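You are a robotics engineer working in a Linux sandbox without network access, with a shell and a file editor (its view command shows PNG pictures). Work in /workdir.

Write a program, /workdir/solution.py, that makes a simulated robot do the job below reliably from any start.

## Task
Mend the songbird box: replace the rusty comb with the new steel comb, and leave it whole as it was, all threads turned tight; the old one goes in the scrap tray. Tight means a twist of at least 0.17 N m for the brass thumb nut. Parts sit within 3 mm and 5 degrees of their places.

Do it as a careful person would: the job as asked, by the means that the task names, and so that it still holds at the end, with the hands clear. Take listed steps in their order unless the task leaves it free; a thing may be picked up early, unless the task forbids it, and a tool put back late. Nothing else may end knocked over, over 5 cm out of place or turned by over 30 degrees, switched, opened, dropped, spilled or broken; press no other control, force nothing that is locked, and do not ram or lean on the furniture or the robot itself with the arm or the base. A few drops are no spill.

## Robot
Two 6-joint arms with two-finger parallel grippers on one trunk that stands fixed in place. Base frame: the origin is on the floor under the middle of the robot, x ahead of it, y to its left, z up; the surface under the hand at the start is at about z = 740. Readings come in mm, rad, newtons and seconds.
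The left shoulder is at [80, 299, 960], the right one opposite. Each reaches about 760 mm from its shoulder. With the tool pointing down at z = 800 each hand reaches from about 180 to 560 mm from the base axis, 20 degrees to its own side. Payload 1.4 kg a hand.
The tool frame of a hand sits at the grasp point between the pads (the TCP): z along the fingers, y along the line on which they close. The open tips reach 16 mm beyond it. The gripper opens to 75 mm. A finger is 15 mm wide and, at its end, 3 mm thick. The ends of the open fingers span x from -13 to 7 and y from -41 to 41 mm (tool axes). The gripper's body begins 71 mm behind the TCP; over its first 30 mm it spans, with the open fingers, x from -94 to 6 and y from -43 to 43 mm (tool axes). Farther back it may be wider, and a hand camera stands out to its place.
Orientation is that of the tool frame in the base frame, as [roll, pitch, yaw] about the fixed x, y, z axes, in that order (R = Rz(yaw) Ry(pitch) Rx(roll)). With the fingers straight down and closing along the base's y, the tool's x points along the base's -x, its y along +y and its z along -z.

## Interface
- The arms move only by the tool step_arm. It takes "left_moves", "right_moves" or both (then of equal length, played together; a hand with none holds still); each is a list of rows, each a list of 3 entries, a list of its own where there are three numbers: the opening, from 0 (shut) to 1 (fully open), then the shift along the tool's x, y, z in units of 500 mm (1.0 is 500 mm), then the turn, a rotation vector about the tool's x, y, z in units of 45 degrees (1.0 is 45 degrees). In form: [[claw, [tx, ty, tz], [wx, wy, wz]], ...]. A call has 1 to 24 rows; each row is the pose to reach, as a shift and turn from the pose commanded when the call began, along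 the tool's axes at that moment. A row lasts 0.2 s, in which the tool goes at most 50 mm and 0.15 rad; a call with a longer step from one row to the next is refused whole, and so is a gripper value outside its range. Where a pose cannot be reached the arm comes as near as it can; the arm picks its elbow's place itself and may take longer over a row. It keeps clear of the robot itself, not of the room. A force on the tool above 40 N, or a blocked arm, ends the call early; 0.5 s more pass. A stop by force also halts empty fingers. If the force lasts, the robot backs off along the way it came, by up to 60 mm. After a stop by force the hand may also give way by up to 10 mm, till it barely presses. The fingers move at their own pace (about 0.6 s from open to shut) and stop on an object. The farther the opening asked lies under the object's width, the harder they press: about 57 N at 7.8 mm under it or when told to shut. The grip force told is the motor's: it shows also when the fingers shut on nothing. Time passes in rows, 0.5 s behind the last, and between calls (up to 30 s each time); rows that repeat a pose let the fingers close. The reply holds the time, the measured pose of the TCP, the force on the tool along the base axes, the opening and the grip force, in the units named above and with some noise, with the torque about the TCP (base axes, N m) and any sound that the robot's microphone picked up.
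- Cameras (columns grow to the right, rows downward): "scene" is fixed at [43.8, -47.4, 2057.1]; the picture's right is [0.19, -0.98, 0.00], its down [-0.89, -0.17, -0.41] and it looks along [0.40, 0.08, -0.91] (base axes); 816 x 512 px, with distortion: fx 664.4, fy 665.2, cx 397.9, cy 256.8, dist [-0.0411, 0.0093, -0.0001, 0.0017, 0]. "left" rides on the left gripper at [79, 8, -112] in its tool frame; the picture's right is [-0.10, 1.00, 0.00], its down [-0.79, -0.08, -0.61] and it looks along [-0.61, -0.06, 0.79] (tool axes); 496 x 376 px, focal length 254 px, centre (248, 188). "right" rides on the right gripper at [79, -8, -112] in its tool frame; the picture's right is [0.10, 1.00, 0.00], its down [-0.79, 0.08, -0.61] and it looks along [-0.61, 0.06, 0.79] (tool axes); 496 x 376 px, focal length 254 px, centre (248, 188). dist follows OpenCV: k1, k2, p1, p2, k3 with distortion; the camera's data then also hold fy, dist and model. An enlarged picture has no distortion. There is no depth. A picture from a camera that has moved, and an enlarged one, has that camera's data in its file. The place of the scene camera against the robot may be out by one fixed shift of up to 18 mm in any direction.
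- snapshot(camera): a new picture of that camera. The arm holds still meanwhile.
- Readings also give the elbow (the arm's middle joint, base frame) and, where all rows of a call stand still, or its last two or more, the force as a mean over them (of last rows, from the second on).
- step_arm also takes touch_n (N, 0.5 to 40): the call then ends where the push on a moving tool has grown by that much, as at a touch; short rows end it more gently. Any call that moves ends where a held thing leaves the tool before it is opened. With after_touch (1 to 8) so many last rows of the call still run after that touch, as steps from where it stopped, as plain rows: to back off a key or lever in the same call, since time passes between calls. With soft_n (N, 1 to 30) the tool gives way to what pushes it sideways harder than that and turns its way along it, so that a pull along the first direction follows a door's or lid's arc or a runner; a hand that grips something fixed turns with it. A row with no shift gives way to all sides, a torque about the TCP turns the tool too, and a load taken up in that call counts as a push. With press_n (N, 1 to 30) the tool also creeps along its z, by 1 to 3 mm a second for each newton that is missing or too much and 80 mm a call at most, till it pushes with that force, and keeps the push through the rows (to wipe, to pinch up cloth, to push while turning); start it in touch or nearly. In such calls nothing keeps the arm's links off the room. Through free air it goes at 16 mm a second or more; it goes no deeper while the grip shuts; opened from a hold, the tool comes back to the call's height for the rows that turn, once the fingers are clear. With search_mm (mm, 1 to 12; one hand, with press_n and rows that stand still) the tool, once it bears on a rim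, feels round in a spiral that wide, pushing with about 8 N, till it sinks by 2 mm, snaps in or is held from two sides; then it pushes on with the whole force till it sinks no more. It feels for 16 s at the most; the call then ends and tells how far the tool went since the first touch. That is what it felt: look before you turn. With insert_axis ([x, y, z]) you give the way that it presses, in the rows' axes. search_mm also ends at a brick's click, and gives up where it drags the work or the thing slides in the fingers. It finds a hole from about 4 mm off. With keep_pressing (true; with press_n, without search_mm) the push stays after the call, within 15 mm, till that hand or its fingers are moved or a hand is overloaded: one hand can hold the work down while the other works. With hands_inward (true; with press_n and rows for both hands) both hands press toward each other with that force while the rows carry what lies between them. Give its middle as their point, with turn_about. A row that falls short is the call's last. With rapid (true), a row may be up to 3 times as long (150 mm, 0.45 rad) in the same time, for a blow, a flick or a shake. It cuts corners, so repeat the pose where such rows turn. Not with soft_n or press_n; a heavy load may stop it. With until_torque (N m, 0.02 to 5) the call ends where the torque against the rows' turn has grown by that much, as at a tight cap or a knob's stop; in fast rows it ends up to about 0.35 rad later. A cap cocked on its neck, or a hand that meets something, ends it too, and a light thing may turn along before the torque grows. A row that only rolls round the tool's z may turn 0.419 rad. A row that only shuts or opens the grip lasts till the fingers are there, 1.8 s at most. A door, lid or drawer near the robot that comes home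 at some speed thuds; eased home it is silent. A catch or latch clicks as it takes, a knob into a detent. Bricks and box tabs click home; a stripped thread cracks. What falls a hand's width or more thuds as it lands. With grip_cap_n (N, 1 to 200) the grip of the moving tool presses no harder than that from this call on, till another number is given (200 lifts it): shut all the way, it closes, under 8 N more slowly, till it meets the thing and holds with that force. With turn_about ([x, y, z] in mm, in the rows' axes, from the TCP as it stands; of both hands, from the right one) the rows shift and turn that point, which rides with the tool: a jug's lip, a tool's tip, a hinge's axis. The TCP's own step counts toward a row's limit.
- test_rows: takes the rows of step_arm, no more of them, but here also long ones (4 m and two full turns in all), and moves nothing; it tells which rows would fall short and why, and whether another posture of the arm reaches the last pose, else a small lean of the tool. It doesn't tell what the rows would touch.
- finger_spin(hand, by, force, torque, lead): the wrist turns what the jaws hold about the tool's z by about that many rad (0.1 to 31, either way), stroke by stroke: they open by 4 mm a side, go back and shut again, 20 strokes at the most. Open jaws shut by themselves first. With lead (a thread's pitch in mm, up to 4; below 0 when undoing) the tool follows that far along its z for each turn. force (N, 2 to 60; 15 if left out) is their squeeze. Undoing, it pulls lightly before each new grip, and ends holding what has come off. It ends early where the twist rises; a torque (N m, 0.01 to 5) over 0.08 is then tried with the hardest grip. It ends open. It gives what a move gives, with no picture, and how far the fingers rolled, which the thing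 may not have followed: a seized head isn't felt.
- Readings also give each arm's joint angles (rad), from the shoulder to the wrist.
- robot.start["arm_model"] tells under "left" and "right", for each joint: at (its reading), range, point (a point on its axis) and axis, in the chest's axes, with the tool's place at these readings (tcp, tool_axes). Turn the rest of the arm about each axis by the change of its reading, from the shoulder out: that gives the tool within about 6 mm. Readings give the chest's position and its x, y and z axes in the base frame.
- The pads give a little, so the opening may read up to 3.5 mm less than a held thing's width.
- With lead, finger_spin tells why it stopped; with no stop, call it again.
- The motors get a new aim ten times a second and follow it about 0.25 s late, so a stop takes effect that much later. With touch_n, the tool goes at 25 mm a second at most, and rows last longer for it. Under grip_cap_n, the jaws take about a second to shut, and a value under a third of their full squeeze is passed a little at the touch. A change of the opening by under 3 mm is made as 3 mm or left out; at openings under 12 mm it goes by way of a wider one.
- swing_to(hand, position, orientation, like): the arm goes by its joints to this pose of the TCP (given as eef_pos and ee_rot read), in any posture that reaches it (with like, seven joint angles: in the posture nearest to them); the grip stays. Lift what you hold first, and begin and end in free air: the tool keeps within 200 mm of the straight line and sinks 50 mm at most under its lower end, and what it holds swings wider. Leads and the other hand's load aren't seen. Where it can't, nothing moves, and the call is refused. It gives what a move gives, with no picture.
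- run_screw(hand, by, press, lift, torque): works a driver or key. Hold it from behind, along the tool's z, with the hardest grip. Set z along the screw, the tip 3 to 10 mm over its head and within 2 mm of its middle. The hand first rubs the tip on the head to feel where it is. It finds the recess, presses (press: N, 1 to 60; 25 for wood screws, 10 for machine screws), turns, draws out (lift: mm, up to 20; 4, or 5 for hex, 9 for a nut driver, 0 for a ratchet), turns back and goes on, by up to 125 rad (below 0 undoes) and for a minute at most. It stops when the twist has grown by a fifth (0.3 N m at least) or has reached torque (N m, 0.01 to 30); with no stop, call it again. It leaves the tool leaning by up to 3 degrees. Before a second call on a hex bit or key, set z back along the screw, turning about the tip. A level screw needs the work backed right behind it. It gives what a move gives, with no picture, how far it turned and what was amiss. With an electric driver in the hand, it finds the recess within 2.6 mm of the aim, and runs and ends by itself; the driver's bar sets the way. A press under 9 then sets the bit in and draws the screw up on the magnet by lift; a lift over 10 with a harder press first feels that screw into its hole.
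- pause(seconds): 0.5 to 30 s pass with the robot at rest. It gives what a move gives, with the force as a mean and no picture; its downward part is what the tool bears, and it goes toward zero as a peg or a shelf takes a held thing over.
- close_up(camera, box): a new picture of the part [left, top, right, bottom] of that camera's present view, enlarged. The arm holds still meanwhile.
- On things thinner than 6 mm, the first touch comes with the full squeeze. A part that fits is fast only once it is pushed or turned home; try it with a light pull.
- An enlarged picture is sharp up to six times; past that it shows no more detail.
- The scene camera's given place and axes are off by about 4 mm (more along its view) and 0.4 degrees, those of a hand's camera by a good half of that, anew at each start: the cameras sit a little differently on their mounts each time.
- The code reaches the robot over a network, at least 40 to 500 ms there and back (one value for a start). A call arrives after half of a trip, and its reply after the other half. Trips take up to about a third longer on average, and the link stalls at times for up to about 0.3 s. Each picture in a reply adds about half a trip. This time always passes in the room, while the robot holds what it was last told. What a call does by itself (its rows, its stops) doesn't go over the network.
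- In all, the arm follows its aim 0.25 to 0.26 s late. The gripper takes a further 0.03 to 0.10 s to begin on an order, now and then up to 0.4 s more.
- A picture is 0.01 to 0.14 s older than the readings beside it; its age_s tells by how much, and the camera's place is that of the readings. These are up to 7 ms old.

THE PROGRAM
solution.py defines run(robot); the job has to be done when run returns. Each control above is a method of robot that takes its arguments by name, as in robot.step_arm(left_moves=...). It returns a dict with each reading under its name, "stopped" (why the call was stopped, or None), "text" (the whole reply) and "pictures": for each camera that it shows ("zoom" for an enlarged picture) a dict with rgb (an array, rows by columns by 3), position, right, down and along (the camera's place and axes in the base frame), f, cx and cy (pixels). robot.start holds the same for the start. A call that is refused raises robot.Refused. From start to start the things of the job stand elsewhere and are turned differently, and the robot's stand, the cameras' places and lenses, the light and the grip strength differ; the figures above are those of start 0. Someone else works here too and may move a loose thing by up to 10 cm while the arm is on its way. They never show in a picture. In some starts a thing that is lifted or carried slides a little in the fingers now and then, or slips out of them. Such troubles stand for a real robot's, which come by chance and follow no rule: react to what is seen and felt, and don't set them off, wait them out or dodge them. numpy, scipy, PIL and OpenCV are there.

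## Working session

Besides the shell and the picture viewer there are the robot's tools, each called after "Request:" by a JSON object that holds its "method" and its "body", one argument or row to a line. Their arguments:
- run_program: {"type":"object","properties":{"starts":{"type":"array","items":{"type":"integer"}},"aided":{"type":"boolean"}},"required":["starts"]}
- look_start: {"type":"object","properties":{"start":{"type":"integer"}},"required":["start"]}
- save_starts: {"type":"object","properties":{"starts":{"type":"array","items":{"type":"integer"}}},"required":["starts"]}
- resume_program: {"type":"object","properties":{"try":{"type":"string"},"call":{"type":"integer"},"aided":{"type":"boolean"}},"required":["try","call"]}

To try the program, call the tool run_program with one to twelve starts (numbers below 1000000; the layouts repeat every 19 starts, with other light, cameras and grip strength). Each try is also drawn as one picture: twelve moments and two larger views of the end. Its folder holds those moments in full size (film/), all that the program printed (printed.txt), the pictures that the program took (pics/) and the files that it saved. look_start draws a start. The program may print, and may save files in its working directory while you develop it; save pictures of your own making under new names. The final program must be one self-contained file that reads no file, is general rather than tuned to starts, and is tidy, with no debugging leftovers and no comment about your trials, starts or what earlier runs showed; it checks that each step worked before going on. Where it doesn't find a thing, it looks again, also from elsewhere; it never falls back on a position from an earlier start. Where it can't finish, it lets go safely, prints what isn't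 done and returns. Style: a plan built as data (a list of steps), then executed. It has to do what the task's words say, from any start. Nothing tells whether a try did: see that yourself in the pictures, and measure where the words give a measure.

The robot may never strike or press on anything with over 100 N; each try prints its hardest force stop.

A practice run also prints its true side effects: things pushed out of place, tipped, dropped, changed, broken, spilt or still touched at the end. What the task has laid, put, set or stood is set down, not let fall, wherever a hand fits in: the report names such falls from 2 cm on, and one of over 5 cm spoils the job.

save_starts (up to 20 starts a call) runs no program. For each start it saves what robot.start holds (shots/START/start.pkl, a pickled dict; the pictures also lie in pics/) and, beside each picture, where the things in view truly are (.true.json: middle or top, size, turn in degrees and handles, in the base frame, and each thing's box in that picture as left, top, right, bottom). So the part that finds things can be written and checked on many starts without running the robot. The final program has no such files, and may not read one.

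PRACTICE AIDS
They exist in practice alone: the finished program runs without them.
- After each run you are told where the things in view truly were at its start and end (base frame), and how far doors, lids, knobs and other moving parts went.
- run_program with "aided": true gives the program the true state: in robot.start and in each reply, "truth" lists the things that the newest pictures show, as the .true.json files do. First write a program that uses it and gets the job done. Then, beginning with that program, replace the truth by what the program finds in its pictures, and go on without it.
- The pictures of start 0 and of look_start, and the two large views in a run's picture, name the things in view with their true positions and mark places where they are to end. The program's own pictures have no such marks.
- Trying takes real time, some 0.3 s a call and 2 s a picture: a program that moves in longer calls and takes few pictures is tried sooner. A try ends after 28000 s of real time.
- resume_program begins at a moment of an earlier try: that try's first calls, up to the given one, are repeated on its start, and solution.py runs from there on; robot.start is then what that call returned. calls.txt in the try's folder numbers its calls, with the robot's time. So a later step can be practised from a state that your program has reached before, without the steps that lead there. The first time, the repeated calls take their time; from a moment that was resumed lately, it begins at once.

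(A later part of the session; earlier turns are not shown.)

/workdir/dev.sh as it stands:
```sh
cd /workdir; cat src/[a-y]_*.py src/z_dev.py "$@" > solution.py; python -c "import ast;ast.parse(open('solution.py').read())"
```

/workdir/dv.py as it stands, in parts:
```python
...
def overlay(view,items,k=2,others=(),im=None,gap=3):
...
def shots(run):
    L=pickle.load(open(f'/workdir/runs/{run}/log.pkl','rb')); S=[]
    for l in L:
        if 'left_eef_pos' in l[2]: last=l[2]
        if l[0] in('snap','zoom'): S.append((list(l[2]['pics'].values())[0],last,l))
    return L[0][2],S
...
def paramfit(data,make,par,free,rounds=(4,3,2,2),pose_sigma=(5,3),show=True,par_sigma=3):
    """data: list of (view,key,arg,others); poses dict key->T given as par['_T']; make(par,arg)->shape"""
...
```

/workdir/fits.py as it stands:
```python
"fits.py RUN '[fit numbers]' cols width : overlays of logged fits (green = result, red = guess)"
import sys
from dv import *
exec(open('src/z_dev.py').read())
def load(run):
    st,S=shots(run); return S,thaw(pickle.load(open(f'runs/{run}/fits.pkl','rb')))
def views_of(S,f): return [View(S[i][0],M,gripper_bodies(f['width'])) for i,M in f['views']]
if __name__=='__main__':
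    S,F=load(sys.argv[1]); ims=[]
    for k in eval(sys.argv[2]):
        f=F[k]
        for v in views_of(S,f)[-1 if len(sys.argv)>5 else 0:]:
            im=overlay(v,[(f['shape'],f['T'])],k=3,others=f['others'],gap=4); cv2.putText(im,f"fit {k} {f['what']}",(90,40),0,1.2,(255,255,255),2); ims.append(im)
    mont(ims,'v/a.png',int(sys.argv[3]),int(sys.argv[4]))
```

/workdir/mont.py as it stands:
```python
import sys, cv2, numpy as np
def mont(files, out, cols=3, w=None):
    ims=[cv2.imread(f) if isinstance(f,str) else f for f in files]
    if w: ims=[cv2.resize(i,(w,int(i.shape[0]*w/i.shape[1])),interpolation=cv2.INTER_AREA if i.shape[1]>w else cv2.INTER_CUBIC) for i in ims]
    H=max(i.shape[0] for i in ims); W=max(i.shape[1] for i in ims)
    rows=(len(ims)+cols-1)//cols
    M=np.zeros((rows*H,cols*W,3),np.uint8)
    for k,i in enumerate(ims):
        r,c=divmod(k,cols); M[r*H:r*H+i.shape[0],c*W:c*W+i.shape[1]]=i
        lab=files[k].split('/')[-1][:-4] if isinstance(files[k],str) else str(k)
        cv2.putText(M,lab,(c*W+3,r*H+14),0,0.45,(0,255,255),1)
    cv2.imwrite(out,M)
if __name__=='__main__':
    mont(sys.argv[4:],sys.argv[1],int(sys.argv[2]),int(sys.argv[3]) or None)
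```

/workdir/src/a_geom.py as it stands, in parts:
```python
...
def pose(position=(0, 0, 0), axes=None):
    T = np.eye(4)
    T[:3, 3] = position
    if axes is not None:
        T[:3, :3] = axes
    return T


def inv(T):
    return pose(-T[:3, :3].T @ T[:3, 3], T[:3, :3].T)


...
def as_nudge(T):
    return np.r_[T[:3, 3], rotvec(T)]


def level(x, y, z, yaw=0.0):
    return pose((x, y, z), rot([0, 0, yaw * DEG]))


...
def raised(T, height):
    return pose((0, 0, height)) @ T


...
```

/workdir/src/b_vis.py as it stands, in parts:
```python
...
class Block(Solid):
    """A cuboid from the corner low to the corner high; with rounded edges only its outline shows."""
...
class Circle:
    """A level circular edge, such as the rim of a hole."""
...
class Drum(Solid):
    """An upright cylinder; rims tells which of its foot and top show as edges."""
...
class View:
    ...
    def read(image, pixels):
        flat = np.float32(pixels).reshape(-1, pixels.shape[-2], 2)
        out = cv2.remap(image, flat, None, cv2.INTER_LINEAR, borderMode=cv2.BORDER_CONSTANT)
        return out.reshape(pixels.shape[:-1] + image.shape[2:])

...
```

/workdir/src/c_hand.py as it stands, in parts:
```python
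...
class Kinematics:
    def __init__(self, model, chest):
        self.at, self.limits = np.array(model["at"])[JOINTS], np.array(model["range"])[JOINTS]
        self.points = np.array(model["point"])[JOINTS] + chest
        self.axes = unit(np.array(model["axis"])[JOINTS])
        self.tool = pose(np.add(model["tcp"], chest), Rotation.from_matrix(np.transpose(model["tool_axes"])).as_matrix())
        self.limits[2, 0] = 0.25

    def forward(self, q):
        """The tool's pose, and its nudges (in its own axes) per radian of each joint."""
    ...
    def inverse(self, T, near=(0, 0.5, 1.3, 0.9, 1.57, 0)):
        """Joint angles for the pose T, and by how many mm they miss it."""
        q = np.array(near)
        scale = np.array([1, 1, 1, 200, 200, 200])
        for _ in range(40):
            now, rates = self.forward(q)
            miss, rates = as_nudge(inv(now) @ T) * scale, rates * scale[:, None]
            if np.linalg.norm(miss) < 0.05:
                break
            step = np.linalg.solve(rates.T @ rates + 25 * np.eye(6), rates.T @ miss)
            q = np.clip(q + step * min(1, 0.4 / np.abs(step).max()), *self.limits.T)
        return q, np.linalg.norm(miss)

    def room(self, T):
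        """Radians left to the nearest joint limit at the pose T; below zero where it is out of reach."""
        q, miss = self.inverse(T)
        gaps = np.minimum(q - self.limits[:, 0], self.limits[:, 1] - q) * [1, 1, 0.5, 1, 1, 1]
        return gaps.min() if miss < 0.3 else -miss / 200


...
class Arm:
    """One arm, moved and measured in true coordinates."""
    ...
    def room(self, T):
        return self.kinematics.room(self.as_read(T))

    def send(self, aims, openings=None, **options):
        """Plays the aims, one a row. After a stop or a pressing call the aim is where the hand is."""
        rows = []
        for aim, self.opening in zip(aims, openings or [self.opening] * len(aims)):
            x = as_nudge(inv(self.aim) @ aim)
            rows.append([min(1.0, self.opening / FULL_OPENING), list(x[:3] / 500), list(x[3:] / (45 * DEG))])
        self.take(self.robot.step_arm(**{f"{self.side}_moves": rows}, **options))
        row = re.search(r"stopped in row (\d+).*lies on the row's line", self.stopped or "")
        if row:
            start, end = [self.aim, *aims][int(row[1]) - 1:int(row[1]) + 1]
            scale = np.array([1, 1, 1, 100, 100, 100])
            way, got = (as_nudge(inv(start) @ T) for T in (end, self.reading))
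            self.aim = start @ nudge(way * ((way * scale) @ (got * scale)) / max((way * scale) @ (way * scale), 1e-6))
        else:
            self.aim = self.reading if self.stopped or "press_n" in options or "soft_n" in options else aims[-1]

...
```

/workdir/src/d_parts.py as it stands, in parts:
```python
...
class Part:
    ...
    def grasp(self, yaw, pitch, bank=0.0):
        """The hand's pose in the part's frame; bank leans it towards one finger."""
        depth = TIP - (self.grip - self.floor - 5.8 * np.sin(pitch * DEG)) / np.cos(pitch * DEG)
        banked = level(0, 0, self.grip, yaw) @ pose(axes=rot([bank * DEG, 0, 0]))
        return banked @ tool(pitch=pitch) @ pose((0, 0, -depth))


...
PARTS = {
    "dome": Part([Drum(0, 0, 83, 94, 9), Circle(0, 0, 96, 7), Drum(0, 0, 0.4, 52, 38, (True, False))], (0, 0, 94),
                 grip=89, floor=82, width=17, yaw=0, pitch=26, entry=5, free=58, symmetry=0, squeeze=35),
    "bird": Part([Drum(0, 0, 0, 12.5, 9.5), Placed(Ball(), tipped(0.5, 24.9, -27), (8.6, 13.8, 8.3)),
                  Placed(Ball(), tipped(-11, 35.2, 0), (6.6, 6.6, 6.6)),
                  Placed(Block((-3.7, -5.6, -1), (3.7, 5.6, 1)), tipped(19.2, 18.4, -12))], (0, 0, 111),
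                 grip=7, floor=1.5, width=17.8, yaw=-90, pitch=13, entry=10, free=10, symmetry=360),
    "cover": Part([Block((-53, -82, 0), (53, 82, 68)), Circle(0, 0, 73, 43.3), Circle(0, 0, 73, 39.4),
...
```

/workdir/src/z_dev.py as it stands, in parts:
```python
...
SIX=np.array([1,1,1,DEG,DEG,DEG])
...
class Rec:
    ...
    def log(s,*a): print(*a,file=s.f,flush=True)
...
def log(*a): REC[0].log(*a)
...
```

View /workdir/v/a.png

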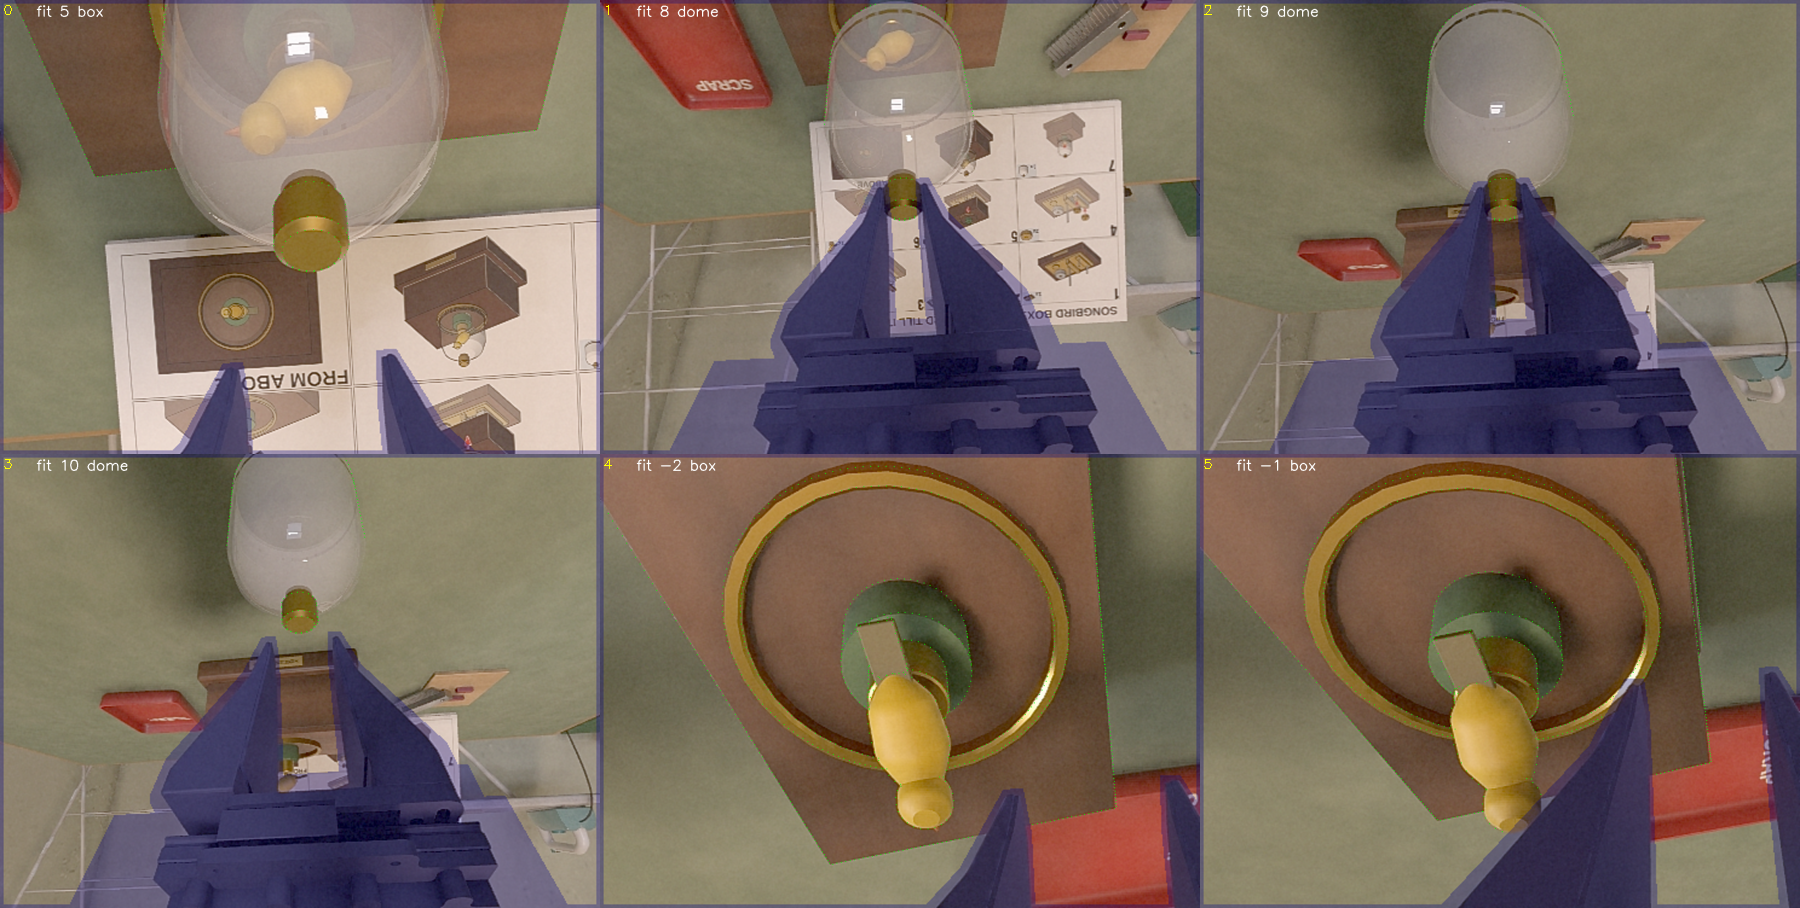

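```bash
cd /workdir && grep "^#38" runs/011_start0/dbg.txt; python - <<'EOF'
from dv import *
L=pickle.load(open('runs/011_start0/log.pkl','rb'))
for n in (35,37,38): print(L[n][2]['left_joint angles'], L[n][2]['stopped'])
print(L[38][2].keys())
EOF
```

```text
#38 18r  t=65 p=[569.5, 178.1, 948.7] F=[-1.3, -0.3, -0.4] Tz=0.03 w=31.1 left hand out of reach, approached as far as the arm can: row 16 (row 16: joint 4 at its end (1 is at the shoulder); short by 10.0 mm and 0.052 rad)
[0.344, -0.237, 0.0, 2.532, 0.447, 1.71, 0.187] None
[0.288, 0.56, 0.0, 1.131, 1.141, 1.496, -0.791] None
[0.248, 1.058, 0.0, 0.34, 1.543, 1.354, -1.428] None
dict_keys(['stopped', 'text', 't', 'left_eef_pos', 'left_ee_rot', 'left_contact_force', 'left_ft_torque', 'left_gripper_width', 'left_finger_force', 'left_joint angles', 'left_elbow', 'left hand out of reach, approached as far as the arm can', 'right_eef_pos', 'right_ee_rot', 'right_contact_force', 'right_ft_torque', 'right_gripper_width', 'right_finger_force', 'right_joint angles', 'right_elbow', "left joints allow a turn about the tool's z of", 'chest position', 'chest axes', 'truth', 'pics'])
```

```bash
cd /workdir && cat > reach3.py <<'EOF'
from dv import *
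st=pickle.load(open('shots/0/start.pkl','rb'))
K=Kinematics(st['arm_model']['left'],np.array(st['chest position']))
def maxh(B,part,yaw,p):
    G=B@part.seat@part.grasp(yaw,p)
    for h in range(0,260,10):
        if K.room(raised(G,h))<0.06: return h-10
    return h
for name,yaws in (('bird',(-90,-80,90)),('dome',(0,)),('cover',(0,))):
  for b in ((530,140),(530,190),(480,240)):
    for yaw in yaws: print(name,b,yaw,[(p,maxh(level(*b,740),PARTS[name],yaw,p)) for p in (0,13,20,26,32,40)])
EOF
python reach3.py
```

```text
bird (530, 140) -90 [(0, -10), (13, 30), (20, 50), (26, 70), (32, 80), (40, 100)]
bird (530, 140) -80 [(0, -10), (13, 40), (20, 70), (26, 90), (32, 120), (40, 140)]
bird (530, 140) 90 [(0, 40), (13, -10), (20, -10), (26, -10), (32, -10), (40, -10)]
bird (530, 190) -90 [(0, 20), (13, 50), (20, 60), (26, 70), (32, 70), (40, 80)]
bird (530, 190) -80 [(0, 10), (13, 60), (20, 80), (26, 100), (32, 110), (40, 130)]
bird (530, 190) 90 [(0, 50), (13, 20), (20, -10), (26, -10), (32, -10), (40, -10)]
bird (480, 240) -90 [(0, 90), (13, 100), (20, 100), (26, 100), (32, 100), (40, 100)]
bird (480, 240) -80 [(0, 80), (13, 110), (20, 120), (26, 130), (32, 140), (40, 150)]
bird (480, 240) 90 [(0, 100), (13, 80), (20, 70), (26, 60), (32, 40), (40, 10)]
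dome (530, 140) 0 [(0, -10), (13, 0), (20, 60), (26, 100), (32, 140), (40, 180)]
dome (530, 190) 0 [(0, -10), (13, 20), (20, 80), (26, 120), (32, 150), (40, 200)]
dome (480, 240) 0 [(0, -10), (13, 80), (20, 130), (26, 160), (32, 190), (40, 240)]
cover (530, 140) 0 [(0, -10), (13, 80), (20, 140), (26, 180), (32, 210), (40, 250)]
cover (530, 190) 0 [(0, -10), (13, 100), (20, 150), (26, 190), (32, 230), (40, 250)]
cover (480, 240) 0 [(0, 70), (13, 160), (20, 200), (26, 240), (32, 250), (40, 250)]
```

```bash
cd /workdir && python - <<'EOF'
s=open('src/c_hand.py').read()
s=s.replace("""        self.limits[2, 0] = 0.25
""","""        self.limits += [0.03, -0.03]
        self.limits[2, 0] = 0.25
""")
s=s.replace('''        rows = []
        for aim, self.opening in zip''','''        rows, aims = [], self.reachable(aims)
        for aim, self.opening in zip''')
s=s.replace('''    def send(self''','''    def reachable(self, aims):
        """The aims, each drawn back within the joints' ranges."""
        q, kept = self.q, []
        for aim in aims:
            q, miss = self.kinematics.inverse(aim, q)
            kept.append(aim if miss < 0.3 else self.kinematics.forward(q)[0])
        return kept

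    def send(self''')
s=s.replace('''            self.aim = self.reading if self.stopped or "press_n" in options or "soft_n" in options else aims[-1]''','''            self.aim = self.reading if self.stopped or "out of reach" in self.text or "press_n" in options else aims[-1]''')
s=s.replace('''            step = np.linalg.solve(rates.T @ rates + 25 * np.eye(6), rates.T @ miss)
''','''            slope = rates.T @ miss
            rates = rates * ~((q <= self.limits[:, 0]) & (slope < 0) | (q >= self.limits[:, 1]) & (slope > 0))
            step = np.linalg.solve(rates.T @ rates + 25 * np.eye(6), rates.T @ miss)
            if np.abs(step).max() < 1e-5:
                break
''')
open('src/c_hand.py','w').write(s)
s=open('src/d_parts.py').read()
s=s.replace("yaw=-90, pitch=13","yaw=-90, pitch=28").replace("yaw=0, pitch=26","yaw=0, pitch=27")
open('src/d_parts.py','w').write(s)
EOF
sed -i 's/^RESUME=.*/RESUME=("011_start0",3)/' e5.py; sh dev.sh e5.py
```

```text
(no output)
```

Request:
{"method": "resume_program", "body": {
  "try": "011_start0",
  "call": 36,
  "aided": true
}}

```text
start 0: the program ran to its end; ended at 459 s after 215 calls; force stops 0; side effects: none; picture: runs/012_start0/film.png
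truly, at the start (base frame, mm): songbird box middle [530.0, 190.0, 800.0], turned -90.0 degrees; steel comb middle [621.0, 390.0, 752.0], turned -130.0 degrees; walnut cover middle [530.0, 190.0, 808.0], turned -90.0 degrees; clear dome middle [530.0, 190.0, 882.0], turned -90.0 degrees; yellow bird middle [530.0, 194.0, 871.0], turned -90.0 degrees; scrap tray top [592.0, -16.0, 744.0], turned -95.0 degrees; scrap tray middle [592.0, -16.0, 751.0], turned -95.0 degrees
truly, at the end (base frame, mm): songbird box middle [530.0, 190.0, 800.0], turned -90.0 degrees; steel comb middle [621.0, 390.0, 752.0], turned -130.0 degrees; walnut cover middle [292.0, 42.0, 782.0], turned -121.0 degrees; clear dome middle [290.0, 232.0, 788.0], turned -91.0 degrees; brass thumb nut middle [398.0, 303.0, 747.0], turned -19.0 degrees; brass thumb nut middle [397.0, 363.0, 747.0], turned 167.0 degrees; scrap tray top [592.0, -16.0, 744.0], turned -95.0 degrees; spares board middle [611.0, 437.0, 746.0], turned -94.0 degrees; scrap tray middle [592.0, -16.0, 751.0], turned -95.0 degrees; songbird leaflet middle [809.0, 266.0, 873.0], turned -92.0 degrees
```

```bash
cd /workdir; grep -v "^#" runs/012_start0/dbg.txt | grep -v "sight box" | cut -c1-150; grep "^#" runs/012_start0/dbg.txt | grep -E "heard|stop|reach" | cut -c1-260; tail -30 runs/012_start0/dbg.txt | cut -c1-170
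```

```text
== step 3 at call 36 real 0s: take_off ['bird']
  inspect bird fit3 pic[6] share=0.58 n=229 d=[-0.03  0.06  0.14  0.29 -0.48 -0.75]
== step 4 at call 52 real 29s: park []
  inspect bird fit4 pic[7] share=0.64 n=227 d=[ 0.03 -0.11  0.1  -0.4  -0.03  0.02]
  lower [] -> 0.45607736004319577
  sight bird fit5 pic[8] share=0.57 n=231 d=[ 0.61  0.37  0.21 -0.01 -0.09  0.11]
== step 5 at call 61 real 54s: take_off ['cover']
  inspect cover fit9 pic[15] share=0.68 n=639 d=[-0.13  0.01  0.29 -0.01  0.05  0.02]
== step 6 at call 78 real 83s: park []
  inspect cover fit10 pic[16] share=0.68 n=638 d=[ 0.07  0.14  0.1   0.16 -0.08  0.04]
  lower [] -> 1.1371557918996587
  sight cover fit11 pic[17] share=0.70 n=628 d=[ 0.6  -0.24  1.22 -0.32 -0.13  0.17]
== step 7 at call 86 real 101s: unscrew ['near nut']
  swing ['near nut'] -> (-100, 90)
  gauge_nut ['near nut'] -> 0.28650042729369574
  gauge_nut ['near nut'] -> -0.0958437231974969
  gauge_nut ['near nut'] -> 0.24933741404712606
  gauge_nut ['near nut'] -> 1.4658358309622237
  gauge_nut ['near nut'] -> 2.840641050890259
  gauge_nut ['near nut'] -> 3.9579620428234428
  gauge_nut ['near nut'] -> 4.317687724166525
  inspect near nut fit22 pic[38] share=0.95 n=223 d=[ 0.78 -0.67  0.27  0.13 -0.49  0.  ]
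== step 8 at call 131 real 265s: park []
  inspect near nut fit23 pic[39] share=0.88 n=221 d=[ 0.07 -0.2   0.26  0.17 -0.31 -0.  ]
  lower [] -> 0.2191217777036627
  sight near nut fit24 pic[40] share=0.84 n=253 d=[ 0.37 -0.07  1.52  0.06 -0.   -0.02]
== step 9 at call 139 real 279s: unscrew ['far nut']
  swing ['far nut'] -> (-100, 90)
  gauge_nut ['far nut'] -> 0.39068626364854353
  gauge_nut ['far nut'] -> -0.10403490388386061
  gauge_nut ['far nut'] -> 0.43274748955582965
  gauge_nut ['far nut'] -> 1.48355411244507
  gauge_nut ['far nut'] -> 2.6953414397690736
  gauge_nut ['far nut'] -> 4.026475890785363
  gauge_nut ['far nut'] -> 4.955617252681318
  inspect far nut fit35 pic[61] share=0.94 n=220 d=[ 0.55 -0.58 -0.13 -0.04 -0.33  0.  ]
== step 10 at call 185 real 422s: park []
  inspect far nut fit36 pic[62] share=0.85 n=220 d=[ 0.03 -0.31  0.3  -0.02 -0.18  0.  ]
  lower [] -> 0.2285290886089797
  sight far nut fit37 pic[63] share=0.83 n=253 d=[ 0.25 -0.59  1.33  0.05 -0.01 -0.02]
== step 11 at call 194 real 443s: take_off ['bar']
  inspect bar fit41 pic[70] share=0.79 n=215 d=[-0.31 -0.16  0.66  0.37  1.24 -0.03]
== step 12 at call 208 real 462s: park []
  inspect bar fit42 pic[71] share=0.74 n=215 d=[ 2.42 -0.1  -2.35 -0.07 -1.63  0.28]
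  lower [] -> -1.5590859326493955
  sight bar fit43 pic[72] share=0.78 n=275 d=[-1.21 -0.61  0.18 -0.    0.11 -0.29]
== step 13 at call 216 real 478s: take_off ['rusty comb']
  inspect rusty comb fit47 pic[79] share=0.63 n=345 d=[ 0.71  0.31 -0.93  0.6  -0.53  0.26]
== step 14 at call 233 real 505s: to_tray []
room -31.60125815521945 -0.20952933500470128
room -51.601258155219455 -0.23075365623544616
room -71.60125815521945 -0.2603447177779509
room -91.60125815521945 -0.2950766742927318
  inspect rusty comb fit48 pic[80] share=0.63 n=349 d=[ 0.4  -0.02 -2.18 -0.3  -1.78 -0.05]
  lower [] -> -0.8812139804286971
  sight rusty comb fit49 pic[81] share=0.70 n=379 d=[-0.08  0.44 -0.59  0.2  -0.24 -0.1 ]
== step 15 at call 241 real 522s: views []
== step 16 at call 251 real 537s: end
#50 4r  t=76 p=[536.4, 190.9, 881.9] F=[2.3, -0.1, -1.1] Tz=-0.03 w=17.8 heard: pop
#227 2r  t=422 p=[529.0, 246.8, 801.8] F=[0.3, -0.5, 1.2] Tz=-0.01 w=30.0 
#228 2r  t=423 p=[528.0, 247.4, 801.0] F=[0.5, -0.1, 0.6] Tz=-0.01 w=30.0 
#229 3r  t=425 p=[527.9, 247.4, 800.1] F=[0.7, -0.2, 0.6] Tz=0.01 w=17.4 
#230 6r  t=427 p=[527.3, 246.8, 804.3] F=[-0.0, 0.1, -3.0] Tz=-0.04 w=17.4 
#231 4r  t=428 p=[527.3, 246.9, 810.8] F=[1.5, -0.2, -2.9] Tz=0.01 w=17.4 
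#232 5r  t=430 p=[524.6, 246.4, 836.3] F=[-7.2, 1.5, -2.5] Tz=-0.05 w=17.4 
  inspect rusty comb fit47 pic[79] share=0.63 n=345 d=[ 0.71  0.31 -0.93  0.6  -0.53  0.26]
== step 14 at call 233 real 505s: to_tray []
room -31.60125815521945 -0.20952933500470128
room -51.601258155219455 -0.23075365623544616
room -71.60125815521945 -0.2603447177779509
room -91.60125815521945 -0.2950766742927318
#234 18r  t=435 p=[390.9, 451.7, 783.0] F=[-0.1, 0.4, -2.0] Tz=0.02 w=17.0 
  inspect rusty comb fit48 pic[80] share=0.63 n=349 d=[ 0.4  -0.02 -2.18 -0.3  -1.78 -0.05]
#236 2r  t=436 p=[389.3, 450.4, 768.2] F=[-2.1, -0.3, -0.9] Tz=0.0 w=17.0 
#237 6r  t=438 p=[392.3, 451.8, 762.2] F=[-2.5, -1.0, 4.7] Tz=0.01 w=17.0 
  lower [] -> -0.8812139804286971
#238 3r  t=440 p=[392.3, 452.1, 762.7] F=[0.7, 0.1, -0.2] Tz=-0.01 w=17.0 
#239 3r  t=441 p=[392.2, 452.0, 762.5] F=[0.0, 0.2, 0.4] Tz=0.02 w=28.1 
#240 4r  t=442 p=[390.9, 451.7, 779.4] F=[0.9, 0.2, -0.8] Tz=-0.03 w=28.1 
  sight rusty comb fit49 pic[81] share=0.70 n=379 d=[-0.08  0.44 -0.59  0.2  -0.24 -0.1 ]
== step 15 at call 241 real 522s: views []
#242 3r  t=444 p=[391.0, 451.5, 779.5] F=[0.8, 0.3, -1.2] Tz=-0.02 w=0.0 
#243 16r  t=448 p=[526.5, 250.9, 861.1] F=[-4.6, 0.6, -0.4] Tz=-0.01 w=0.0 
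  sight box fit50 pic[82, 83] share=0.65 n=1819 d=[-0.41 -0.42  0.23 -0.14 -0.16 -0.07]
#246 15r  t=453 p=[538.1, 248.1, 860.3] F=[-1.0, -0.7, 0.0] Tz=-0.01 w=0.0 
  sight box fit51 pic[84, 85] share=0.53 n=1740 d=[ 0.27 -0.45 -0.22  0.2  -0.1   0.05]
#249 20r  t=459 p=[499.7, 249.4, 850.7] F=[-0.5, 0.4, 1.6] Tz=-0.06 w=0.0 
  sight box fit52 pic[86, 87] share=0.61 n=1746 d=[-0.66 -0.42 -0.84  0.03  0.3  -0.05]
== step 16 at call 251 real 537s: end
```

```bash
cd /workdir
sed -n '/^#12[0-9]/p;/^#13[01]/p;/^#17[7-9]/p;/^#18[0-5]/p' runs/012_start0/dbg.txt | cut -c1-130; python fits.py 012_start0 "[22,35,41,42,43,47,49,50,51,52]" 4 490 last
```

```text
#121 22r  t=213 p=[507.8, 241.5, 824.6] F=[3.2, 0.5, 0.4] Tz=0.01 w=34.8 
#122 22r  t=218 p=[507.4, 241.7, 826.1] F=[-3.1, 0.0, -0.6] Tz=-0.02 w=34.0 
#123 22r  t=224 p=[509.1, 241.8, 827.4] F=[4.7, -0.1, -0.8] Tz=-0.07 w=34.0 
#126 22r  t=230 p=[508.3, 241.3, 826.5] F=[-8.6, 1.9, -0.3] Tz=-0.03 w=34.4 
#127 22r  t=236 p=[508.8, 243.2, 827.8] F=[5.5, -1.7, -0.3] Tz=0.06 w=34.8 
#128 13r  t=239 p=[497.8, 241.0, 827.2] F=[-2.0, -0.1, -0.4] Tz=0.01 w=23.7 
#129 5r  t=241 p=[496.5, 241.0, 835.7] F=[-1.0, 0.4, -1.3] Tz=-0.02 w=23.7 
#130 3r  t=242 p=[495.9, 240.5, 848.2] F=[-2.6, -0.3, -1.4] Tz=0.01 w=23.7 
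#177 22r  t=347 p=[562.8, 242.1, 826.6] F=[-11.2, 0.2, 0.0] Tz=0.01 w=34.0 
#178 22r  t=353 p=[562.2, 240.8, 826.9] F=[2.7, -0.1, 0.4] Tz=0.02 w=34.4 
#181 22r  t=359 p=[562.0, 241.6, 826.4] F=[-10.0, 1.1, 0.1] Tz=0.05 w=34.8 
#182 13r  t=363 p=[551.9, 241.2, 828.1] F=[-3.4, 0.9, 1.0] Tz=-0.01 w=23.3 
#183 5r  t=364 p=[551.2, 241.2, 838.1] F=[-0.6, 0.3, -1.0] Tz=-0.03 w=23.3 
#184 3r  t=366 p=[550.5, 241.3, 849.6] F=[-2.9, -0.2, -0.5] Tz=0.02 w=23.3 
```

View /workdir/v/a.png

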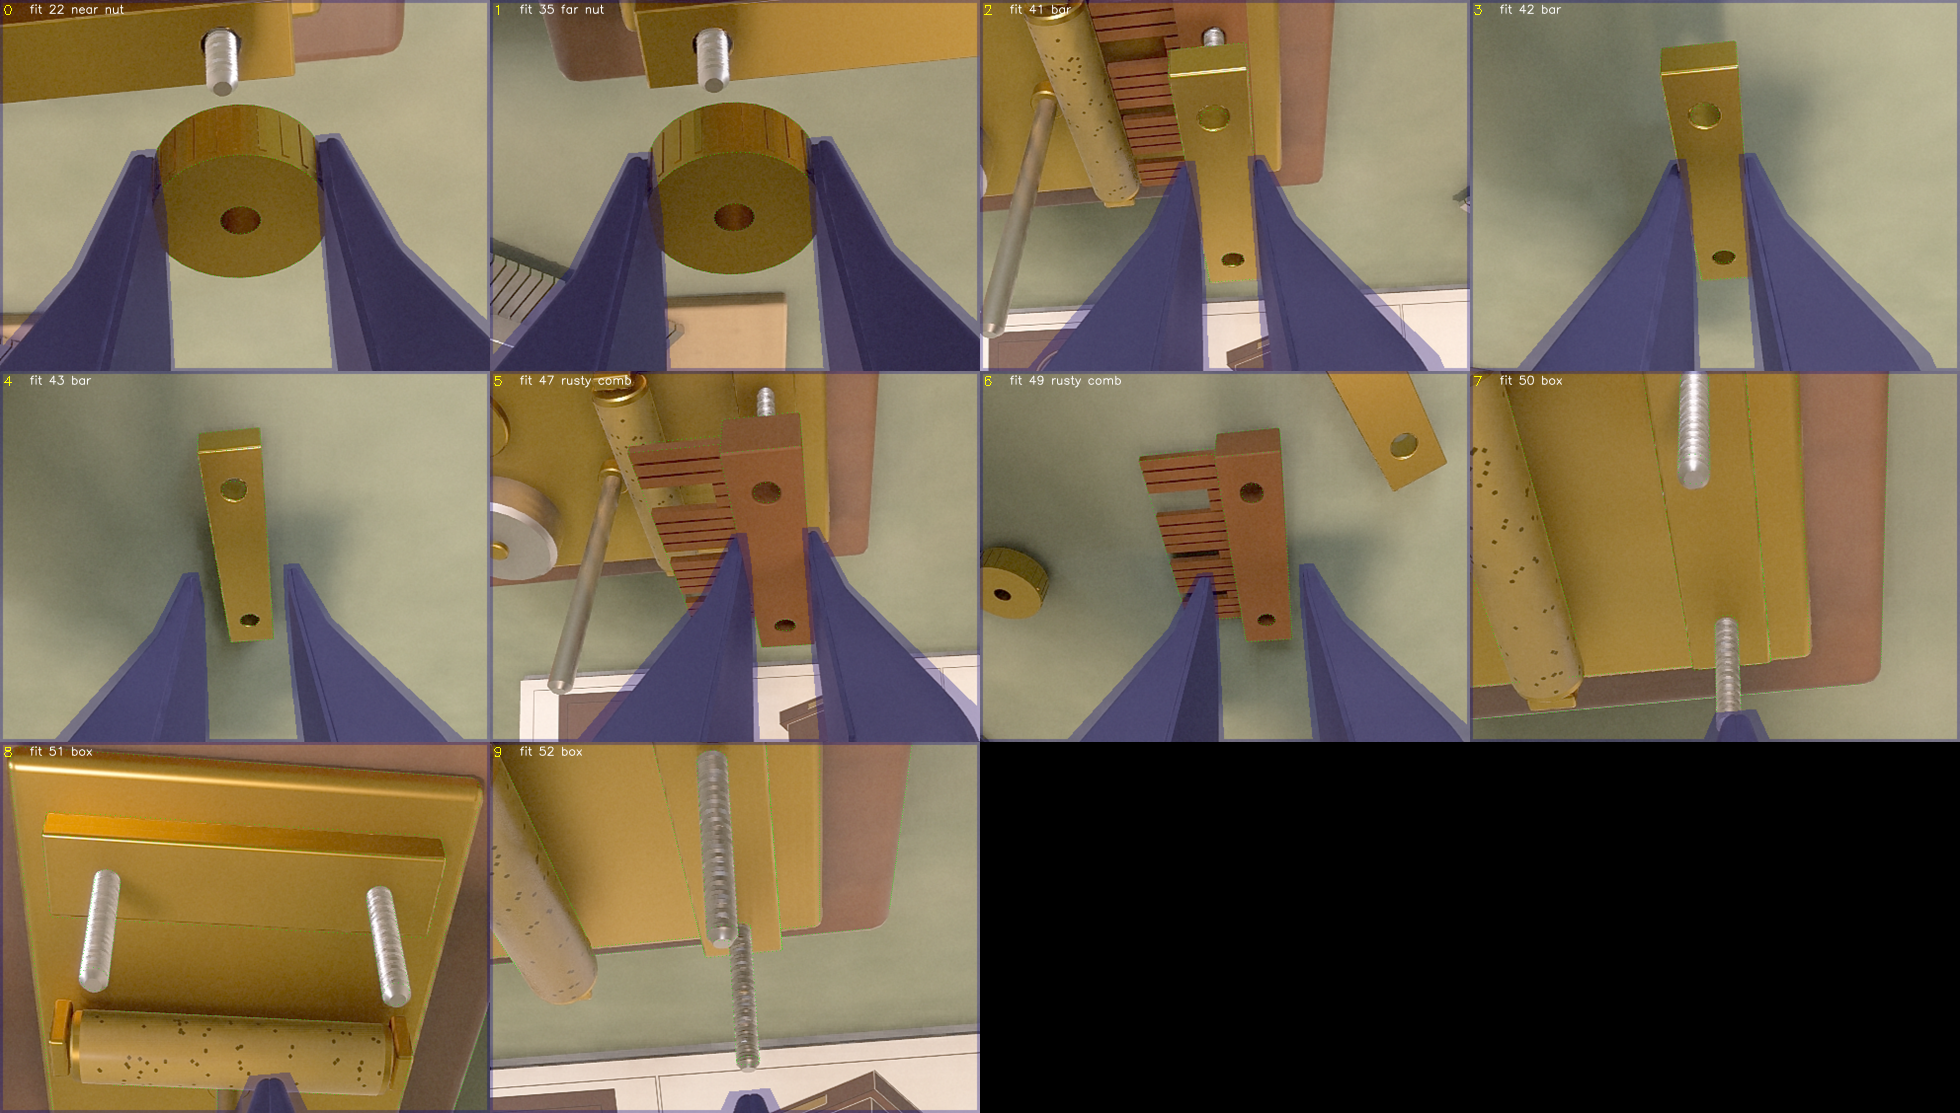

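```bash
cd /workdir && cat > dimfit.py <<'EOF'
from fits import *
S,F=load('012_start0')
def data_for(ks,last=True):
    d=[];Ts={}
    for k in ks:
        Ts[k]=F[k]['T']
        for v in views_of(S,F[k]): d.append((v,k,0,F[k]['others']))
    return d,Ts
def box(p,_):
    return [Block((-p['bx'],-p['by'],0),(p['bx'],p['by'],26),p['rnd']),Block((-p['px'],-p['py'],26),(p['px'],p['py'],p['pz']),p['pr']),Block((-36,p['y']-p['r'],p['z']-p['r']),(36,p['y']+p['r'],p['z']+p['r']),p['r']-0.01),
     Drum(0,0,32.4,p['pt'],p['por']),Drum(p['sx'],p['sy'],32,p['sz'],p['sr'],(False,True)),Drum(p['wx'],p['wy'],32,p['wz'],p['wr'],(False,True)),Block((-p['dx'],p['dy0'],p['pz']),(p['dx'],p['dy1'],41)),
     *[q for x in(-27,27) for q in (Drum(x,56,41,p['st'],p['str'],(True,False)),Circle(x,56,p['tt'],p['tr']))]]
d,Ts=data_for([50,51,52])
par=dict(bx=64,by=93,rnd=5,px=45.2,py=74.4,pz=32.4,pr=0.8,y=14.4,z=43,r=8.4,pt=121,por=3,sx=16.2,sy=-47.3,sz=46.8,sr=20,wx=-25.9,wy=-40.2,wz=36.9,wr=12.5,dx=39,dy0=47,dy1=65,st=71,str=2.5,tt=72,tr=1.5,_T=Ts)
paramfit(d,box,par,[k for k in par if k not in('_T','pr','st')],rounds=(6,4,3,2),pose_sigma=(0.7,0.3),par_sigma=1)
ims=[overlay(v,[(box(par,0),par['_T'][k])],k=3,gap=4) for v,k,_,_ in d[1::2]]
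def bar(p,_): return [Block((-p['x'],-p['y'],0),(p['x'],p['y'],p['z']))]+[Circle(x,0,p['z'],p['h']) for x in(-27,27)]
d,Ts=data_for([41,42,43]); par=dict(x=39,y=8,z=9,h=3.2,_T=Ts)
paramfit(d,bar,par,list('xyzh'),rounds=(4,3,2),pose_sigma=(2,1.5),par_sigma=1); print([as_nudge(inv(Ts[41])@Ts[42])/SIX])
ims+=[overlay(v,[(bar(par,0),par['_T'][k])],k=3,gap=4) for v,k,_,_ in d[1:2]]
def cmb(p,_): return [Block((-p['x'],-p['y'],0),(p['x'],p['y'],p['z'])),Block((-p['tx'],-p['ty'],p['t0']),(p['tx'],-9,p['t1']))]+[Circle(x,0,p['z'],p['h']) for x in(-27,27)]
d,Ts=data_for([47,48,49]); par=dict(x=39,y=9,z=13,h=3.2,tx=34.8,ty=32.5,t0=0,t1=3.5,_T=Ts)
paramfit(d,cmb,par,[k for k in par if k!='_T'],rounds=(4,3,2),pose_sigma=(2,1.5),par_sigma=1); print([as_nudge(inv(Ts[47])@Ts[48])/SIX])
ims+=[overlay(v,[(cmb(par,0),par['_T'][k])],k=3,gap=4) for v,k,_,_ in d[1:]]
def nt(p,_): return [Drum(0,0,p['a'],14,p['r']),Drum(0,0,0,p['a'],7),Circle(0,0,14,p['h'])]
d,Ts=data_for([22,23,24,35,36,37]); par=dict(a=4,r=12.4,h=2.75,_T=Ts)
paramfit(d,nt,par,['a','h'],rounds=(4,3,2),pose_sigma=(2,1.5),par_sigma=1)
mont(ims,'v/a.png',3,640)
EOF
python dimfit.py
```

```text
share 0.71 bx=63.96(0.16) by=92.70(0.09) rnd=4.69(0.35) px=45.51(0.05) py=74.74(0.05) pz=33.03(0.08) y=14.09(0.11) z=42.14(0.20) r=8.45(0.03) pt=120.44(0.46) por=2.93(0.12) sx=16.21(0.51) sy=-47.31(0.44) sz=46.80(0.49) sr=20.10(0.20) wx=-25.94(0.38) wy=-39.96(0.44) wz=36.57(0.48) wr=13.00(0.20) dx=38.72(0.06) dy0=47.04(0.04) dy1=65.01(0.03) str=2.57(0.02) tt=72.36(0.12) tr=2.57(0.05)
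share 0.82 x=38.37(0.14) y=7.97(0.06) z=9.32(0.20) h=3.25(0.06)
[array([ 3.05, -0.15, -2.94, -0.03, -2.  ,  0.22])]
share 0.8 x=39.15(0.13) y=9.05(0.07) z=12.51(0.22) h=3.32(0.07) tx=34.92(0.19) ty=32.38(0.24) t0=0.63(0.31) t1=3.26(0.30)
[array([ 0.51, -0.1 , -2.29, -0.39, -1.81, -0.14])]
share 0.88 a=4.01(0.07) h=2.76(0.02)
```

View /workdir/v/a.png

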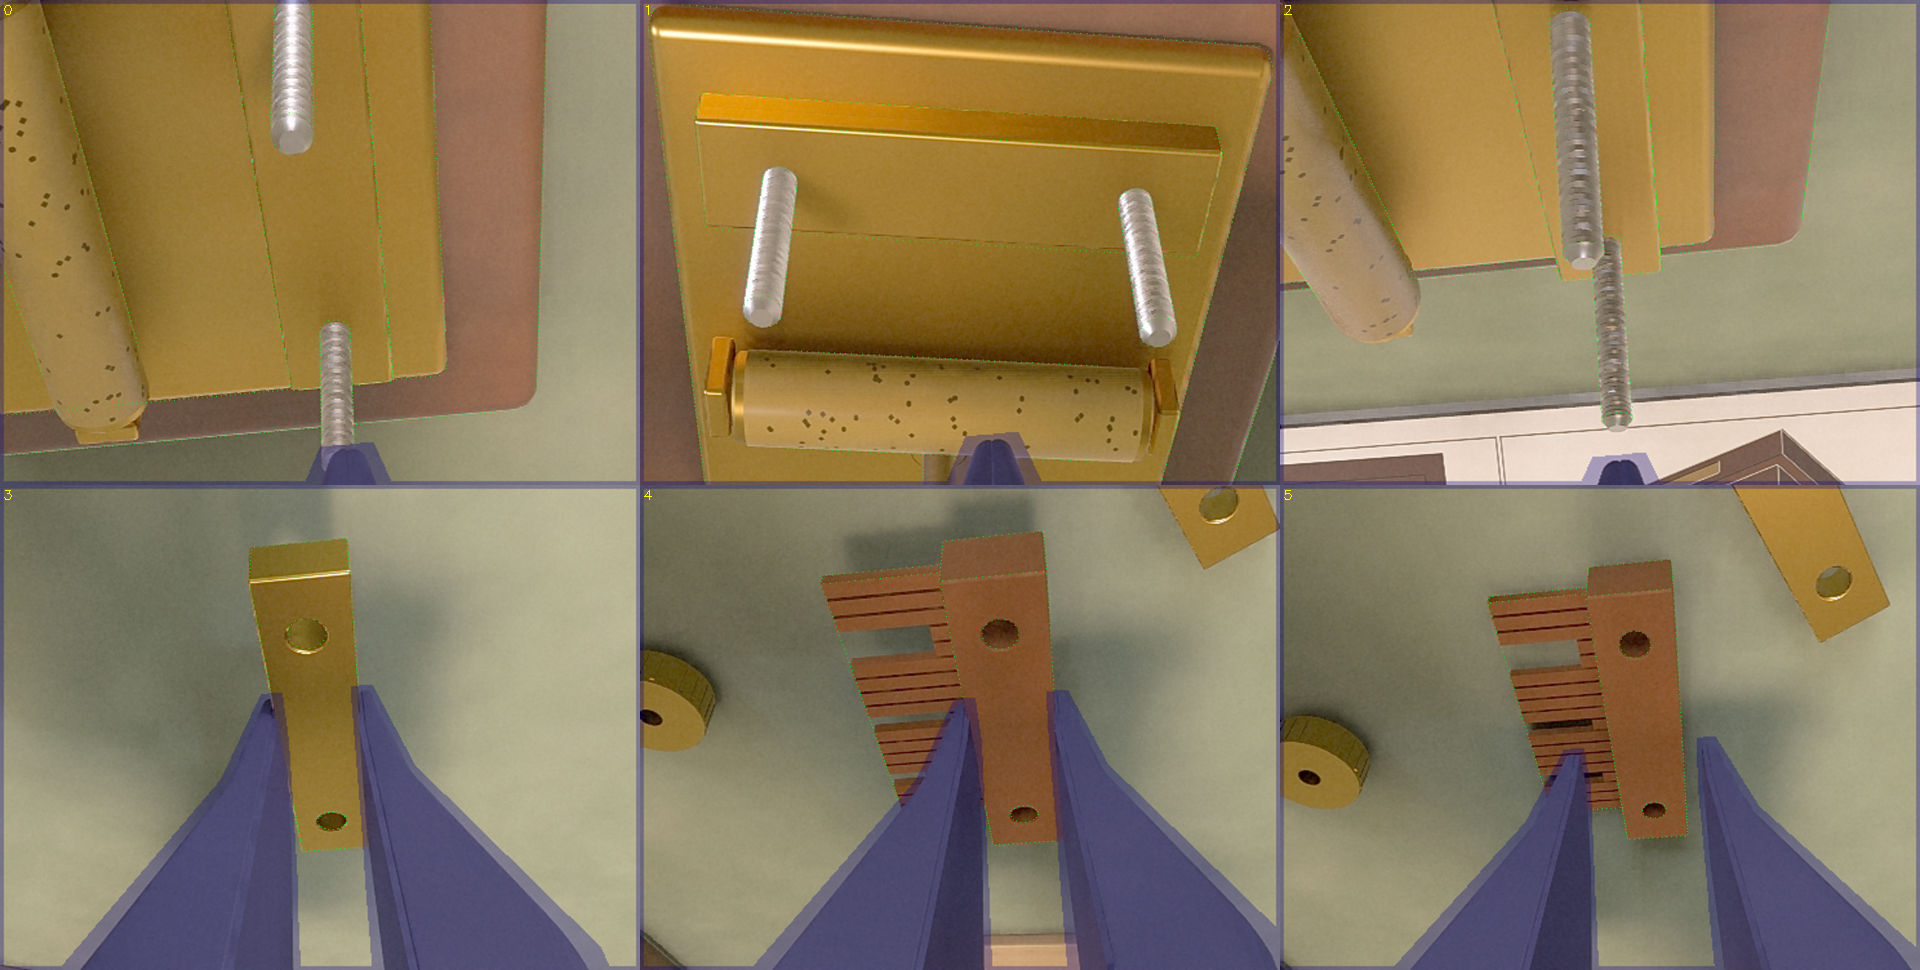

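```bash
cd /workdir && cat > reach4.py <<'EOF'
from dv import *
for n in range(19):
    st=pickle.load(open(f'shots/{n}/start.pkl','rb'))
    K=Kinematics(st['arm_model']['left'],np.array(st['chest position']))
    th={}
    for f in glob.glob(f'shots/{n}/pics/*.true.json'):
        j=json.load(open(f)); j=j if isinstance(j,list) else j.get('things',j)
        for t in j: th[t['name']]=t
    c=th['scrap tray']; p=np.array(c['centre']); yaw=np.degrees(np.arctan2(p[1]-299,p[0]-80))
    out=[]
    for back in (0,22,35):
        for pitch in range(15,60,2):
            G=level(p[0],p[1],744,yaw)@pose((-back,12,0))@PARTS['rusty comb'].grasp(0,pitch)
            if min(K.room(G),K.room(raised(G,45)))>0.03: break
        out.append(pitch)
    print(n,th['songbird box']['centre'][:2],p[:2],c['yaw']+90,round(yaw),out)
EOF
python reach4.py; python - <<'EOF'
from dv import *
st=pickle.load(open('shots/0/start.pkl','rb')); S=shots('012_start0')[1]
im=st['pictures']['scene']['rgb']; print(st['pictures']['scene'].keys())
EOF
python -c "
import cv2
a=cv2.imread('/workdir/runs/012_start0/film.png'); print(a.shape)"; ls runs/012_start0/film
```

```text
0 [530.0, 190.0] [592. -16.] -5.0 -32 [31, 27, 23]
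1 [530.0, 140.0] [610. -45.] -3.0 -33 [39, 33, 31]
2 [530.0, 140.0] [602. -69.] -11.0 -35 [39, 35, 31]
3 [530.0, 140.0] [604. -71.] 19.0 -35 [41, 35, 33]
4 [480.0, 190.0] [565. -21.] 4.0 -33 [27, 21, 19]
5 [480.0, 190.0] [551. -12.] 4.0 -33 [23, 19, 15]
6 [530.0, 140.0] [623. -35.] 0.0 -32 [39, 35, 31]
7 [530.0, 140.0] [586. -66.] -7.0 -36 [37, 31, 29]
8 [530.0, 140.0] [605. -65.] -6.0 -35 [39, 35, 31]
9 [480.0, 240.0] [567.  57.] -12.0 -26 [19, 15, 15]
10 [530.0, 140.0] [601. -75.] -5.0 -36 [41, 35, 33]
11 [530.0, 190.0] [593. -24.] -9.0 -32 [33, 27, 25]
12 [480.0, 240.0] [557.  21.] 11.0 -30 [21, 15, 15]
13 [530.0, 140.0] [605. -73.] 14.0 -35 [41, 35, 33]
14 [530.0, 190.0] [607.   1.] 0.0 -29 [33, 27, 25]
15 [530.0, 190.0] [622.  15.] -3.0 -28 [33, 29, 25]
16 [480.0, 190.0] [546. -18.] 10.0 -34 [23, 17, 15]
17 [530.0, 190.0] [608. -25.] 0.0 -32 [35, 31, 27]
18 [530.0, 190.0] [615. -23.] 3.0 -31 [37, 31, 29]
dict_keys(['position', 'right', 'down', 'along', 'f', 'cx', 'cy', 'fy', 'dist', 'model', 'age_s', 'rgb'])
(1000, 1280, 3)
00_0s.png
01_26s.png
02_46s.png
03_73s.png
04_100s.png
05_130s.png
06_160s.png
07_206s.png
08_261s.png
09_329s.png
10_385s.png
11_459s.png
```

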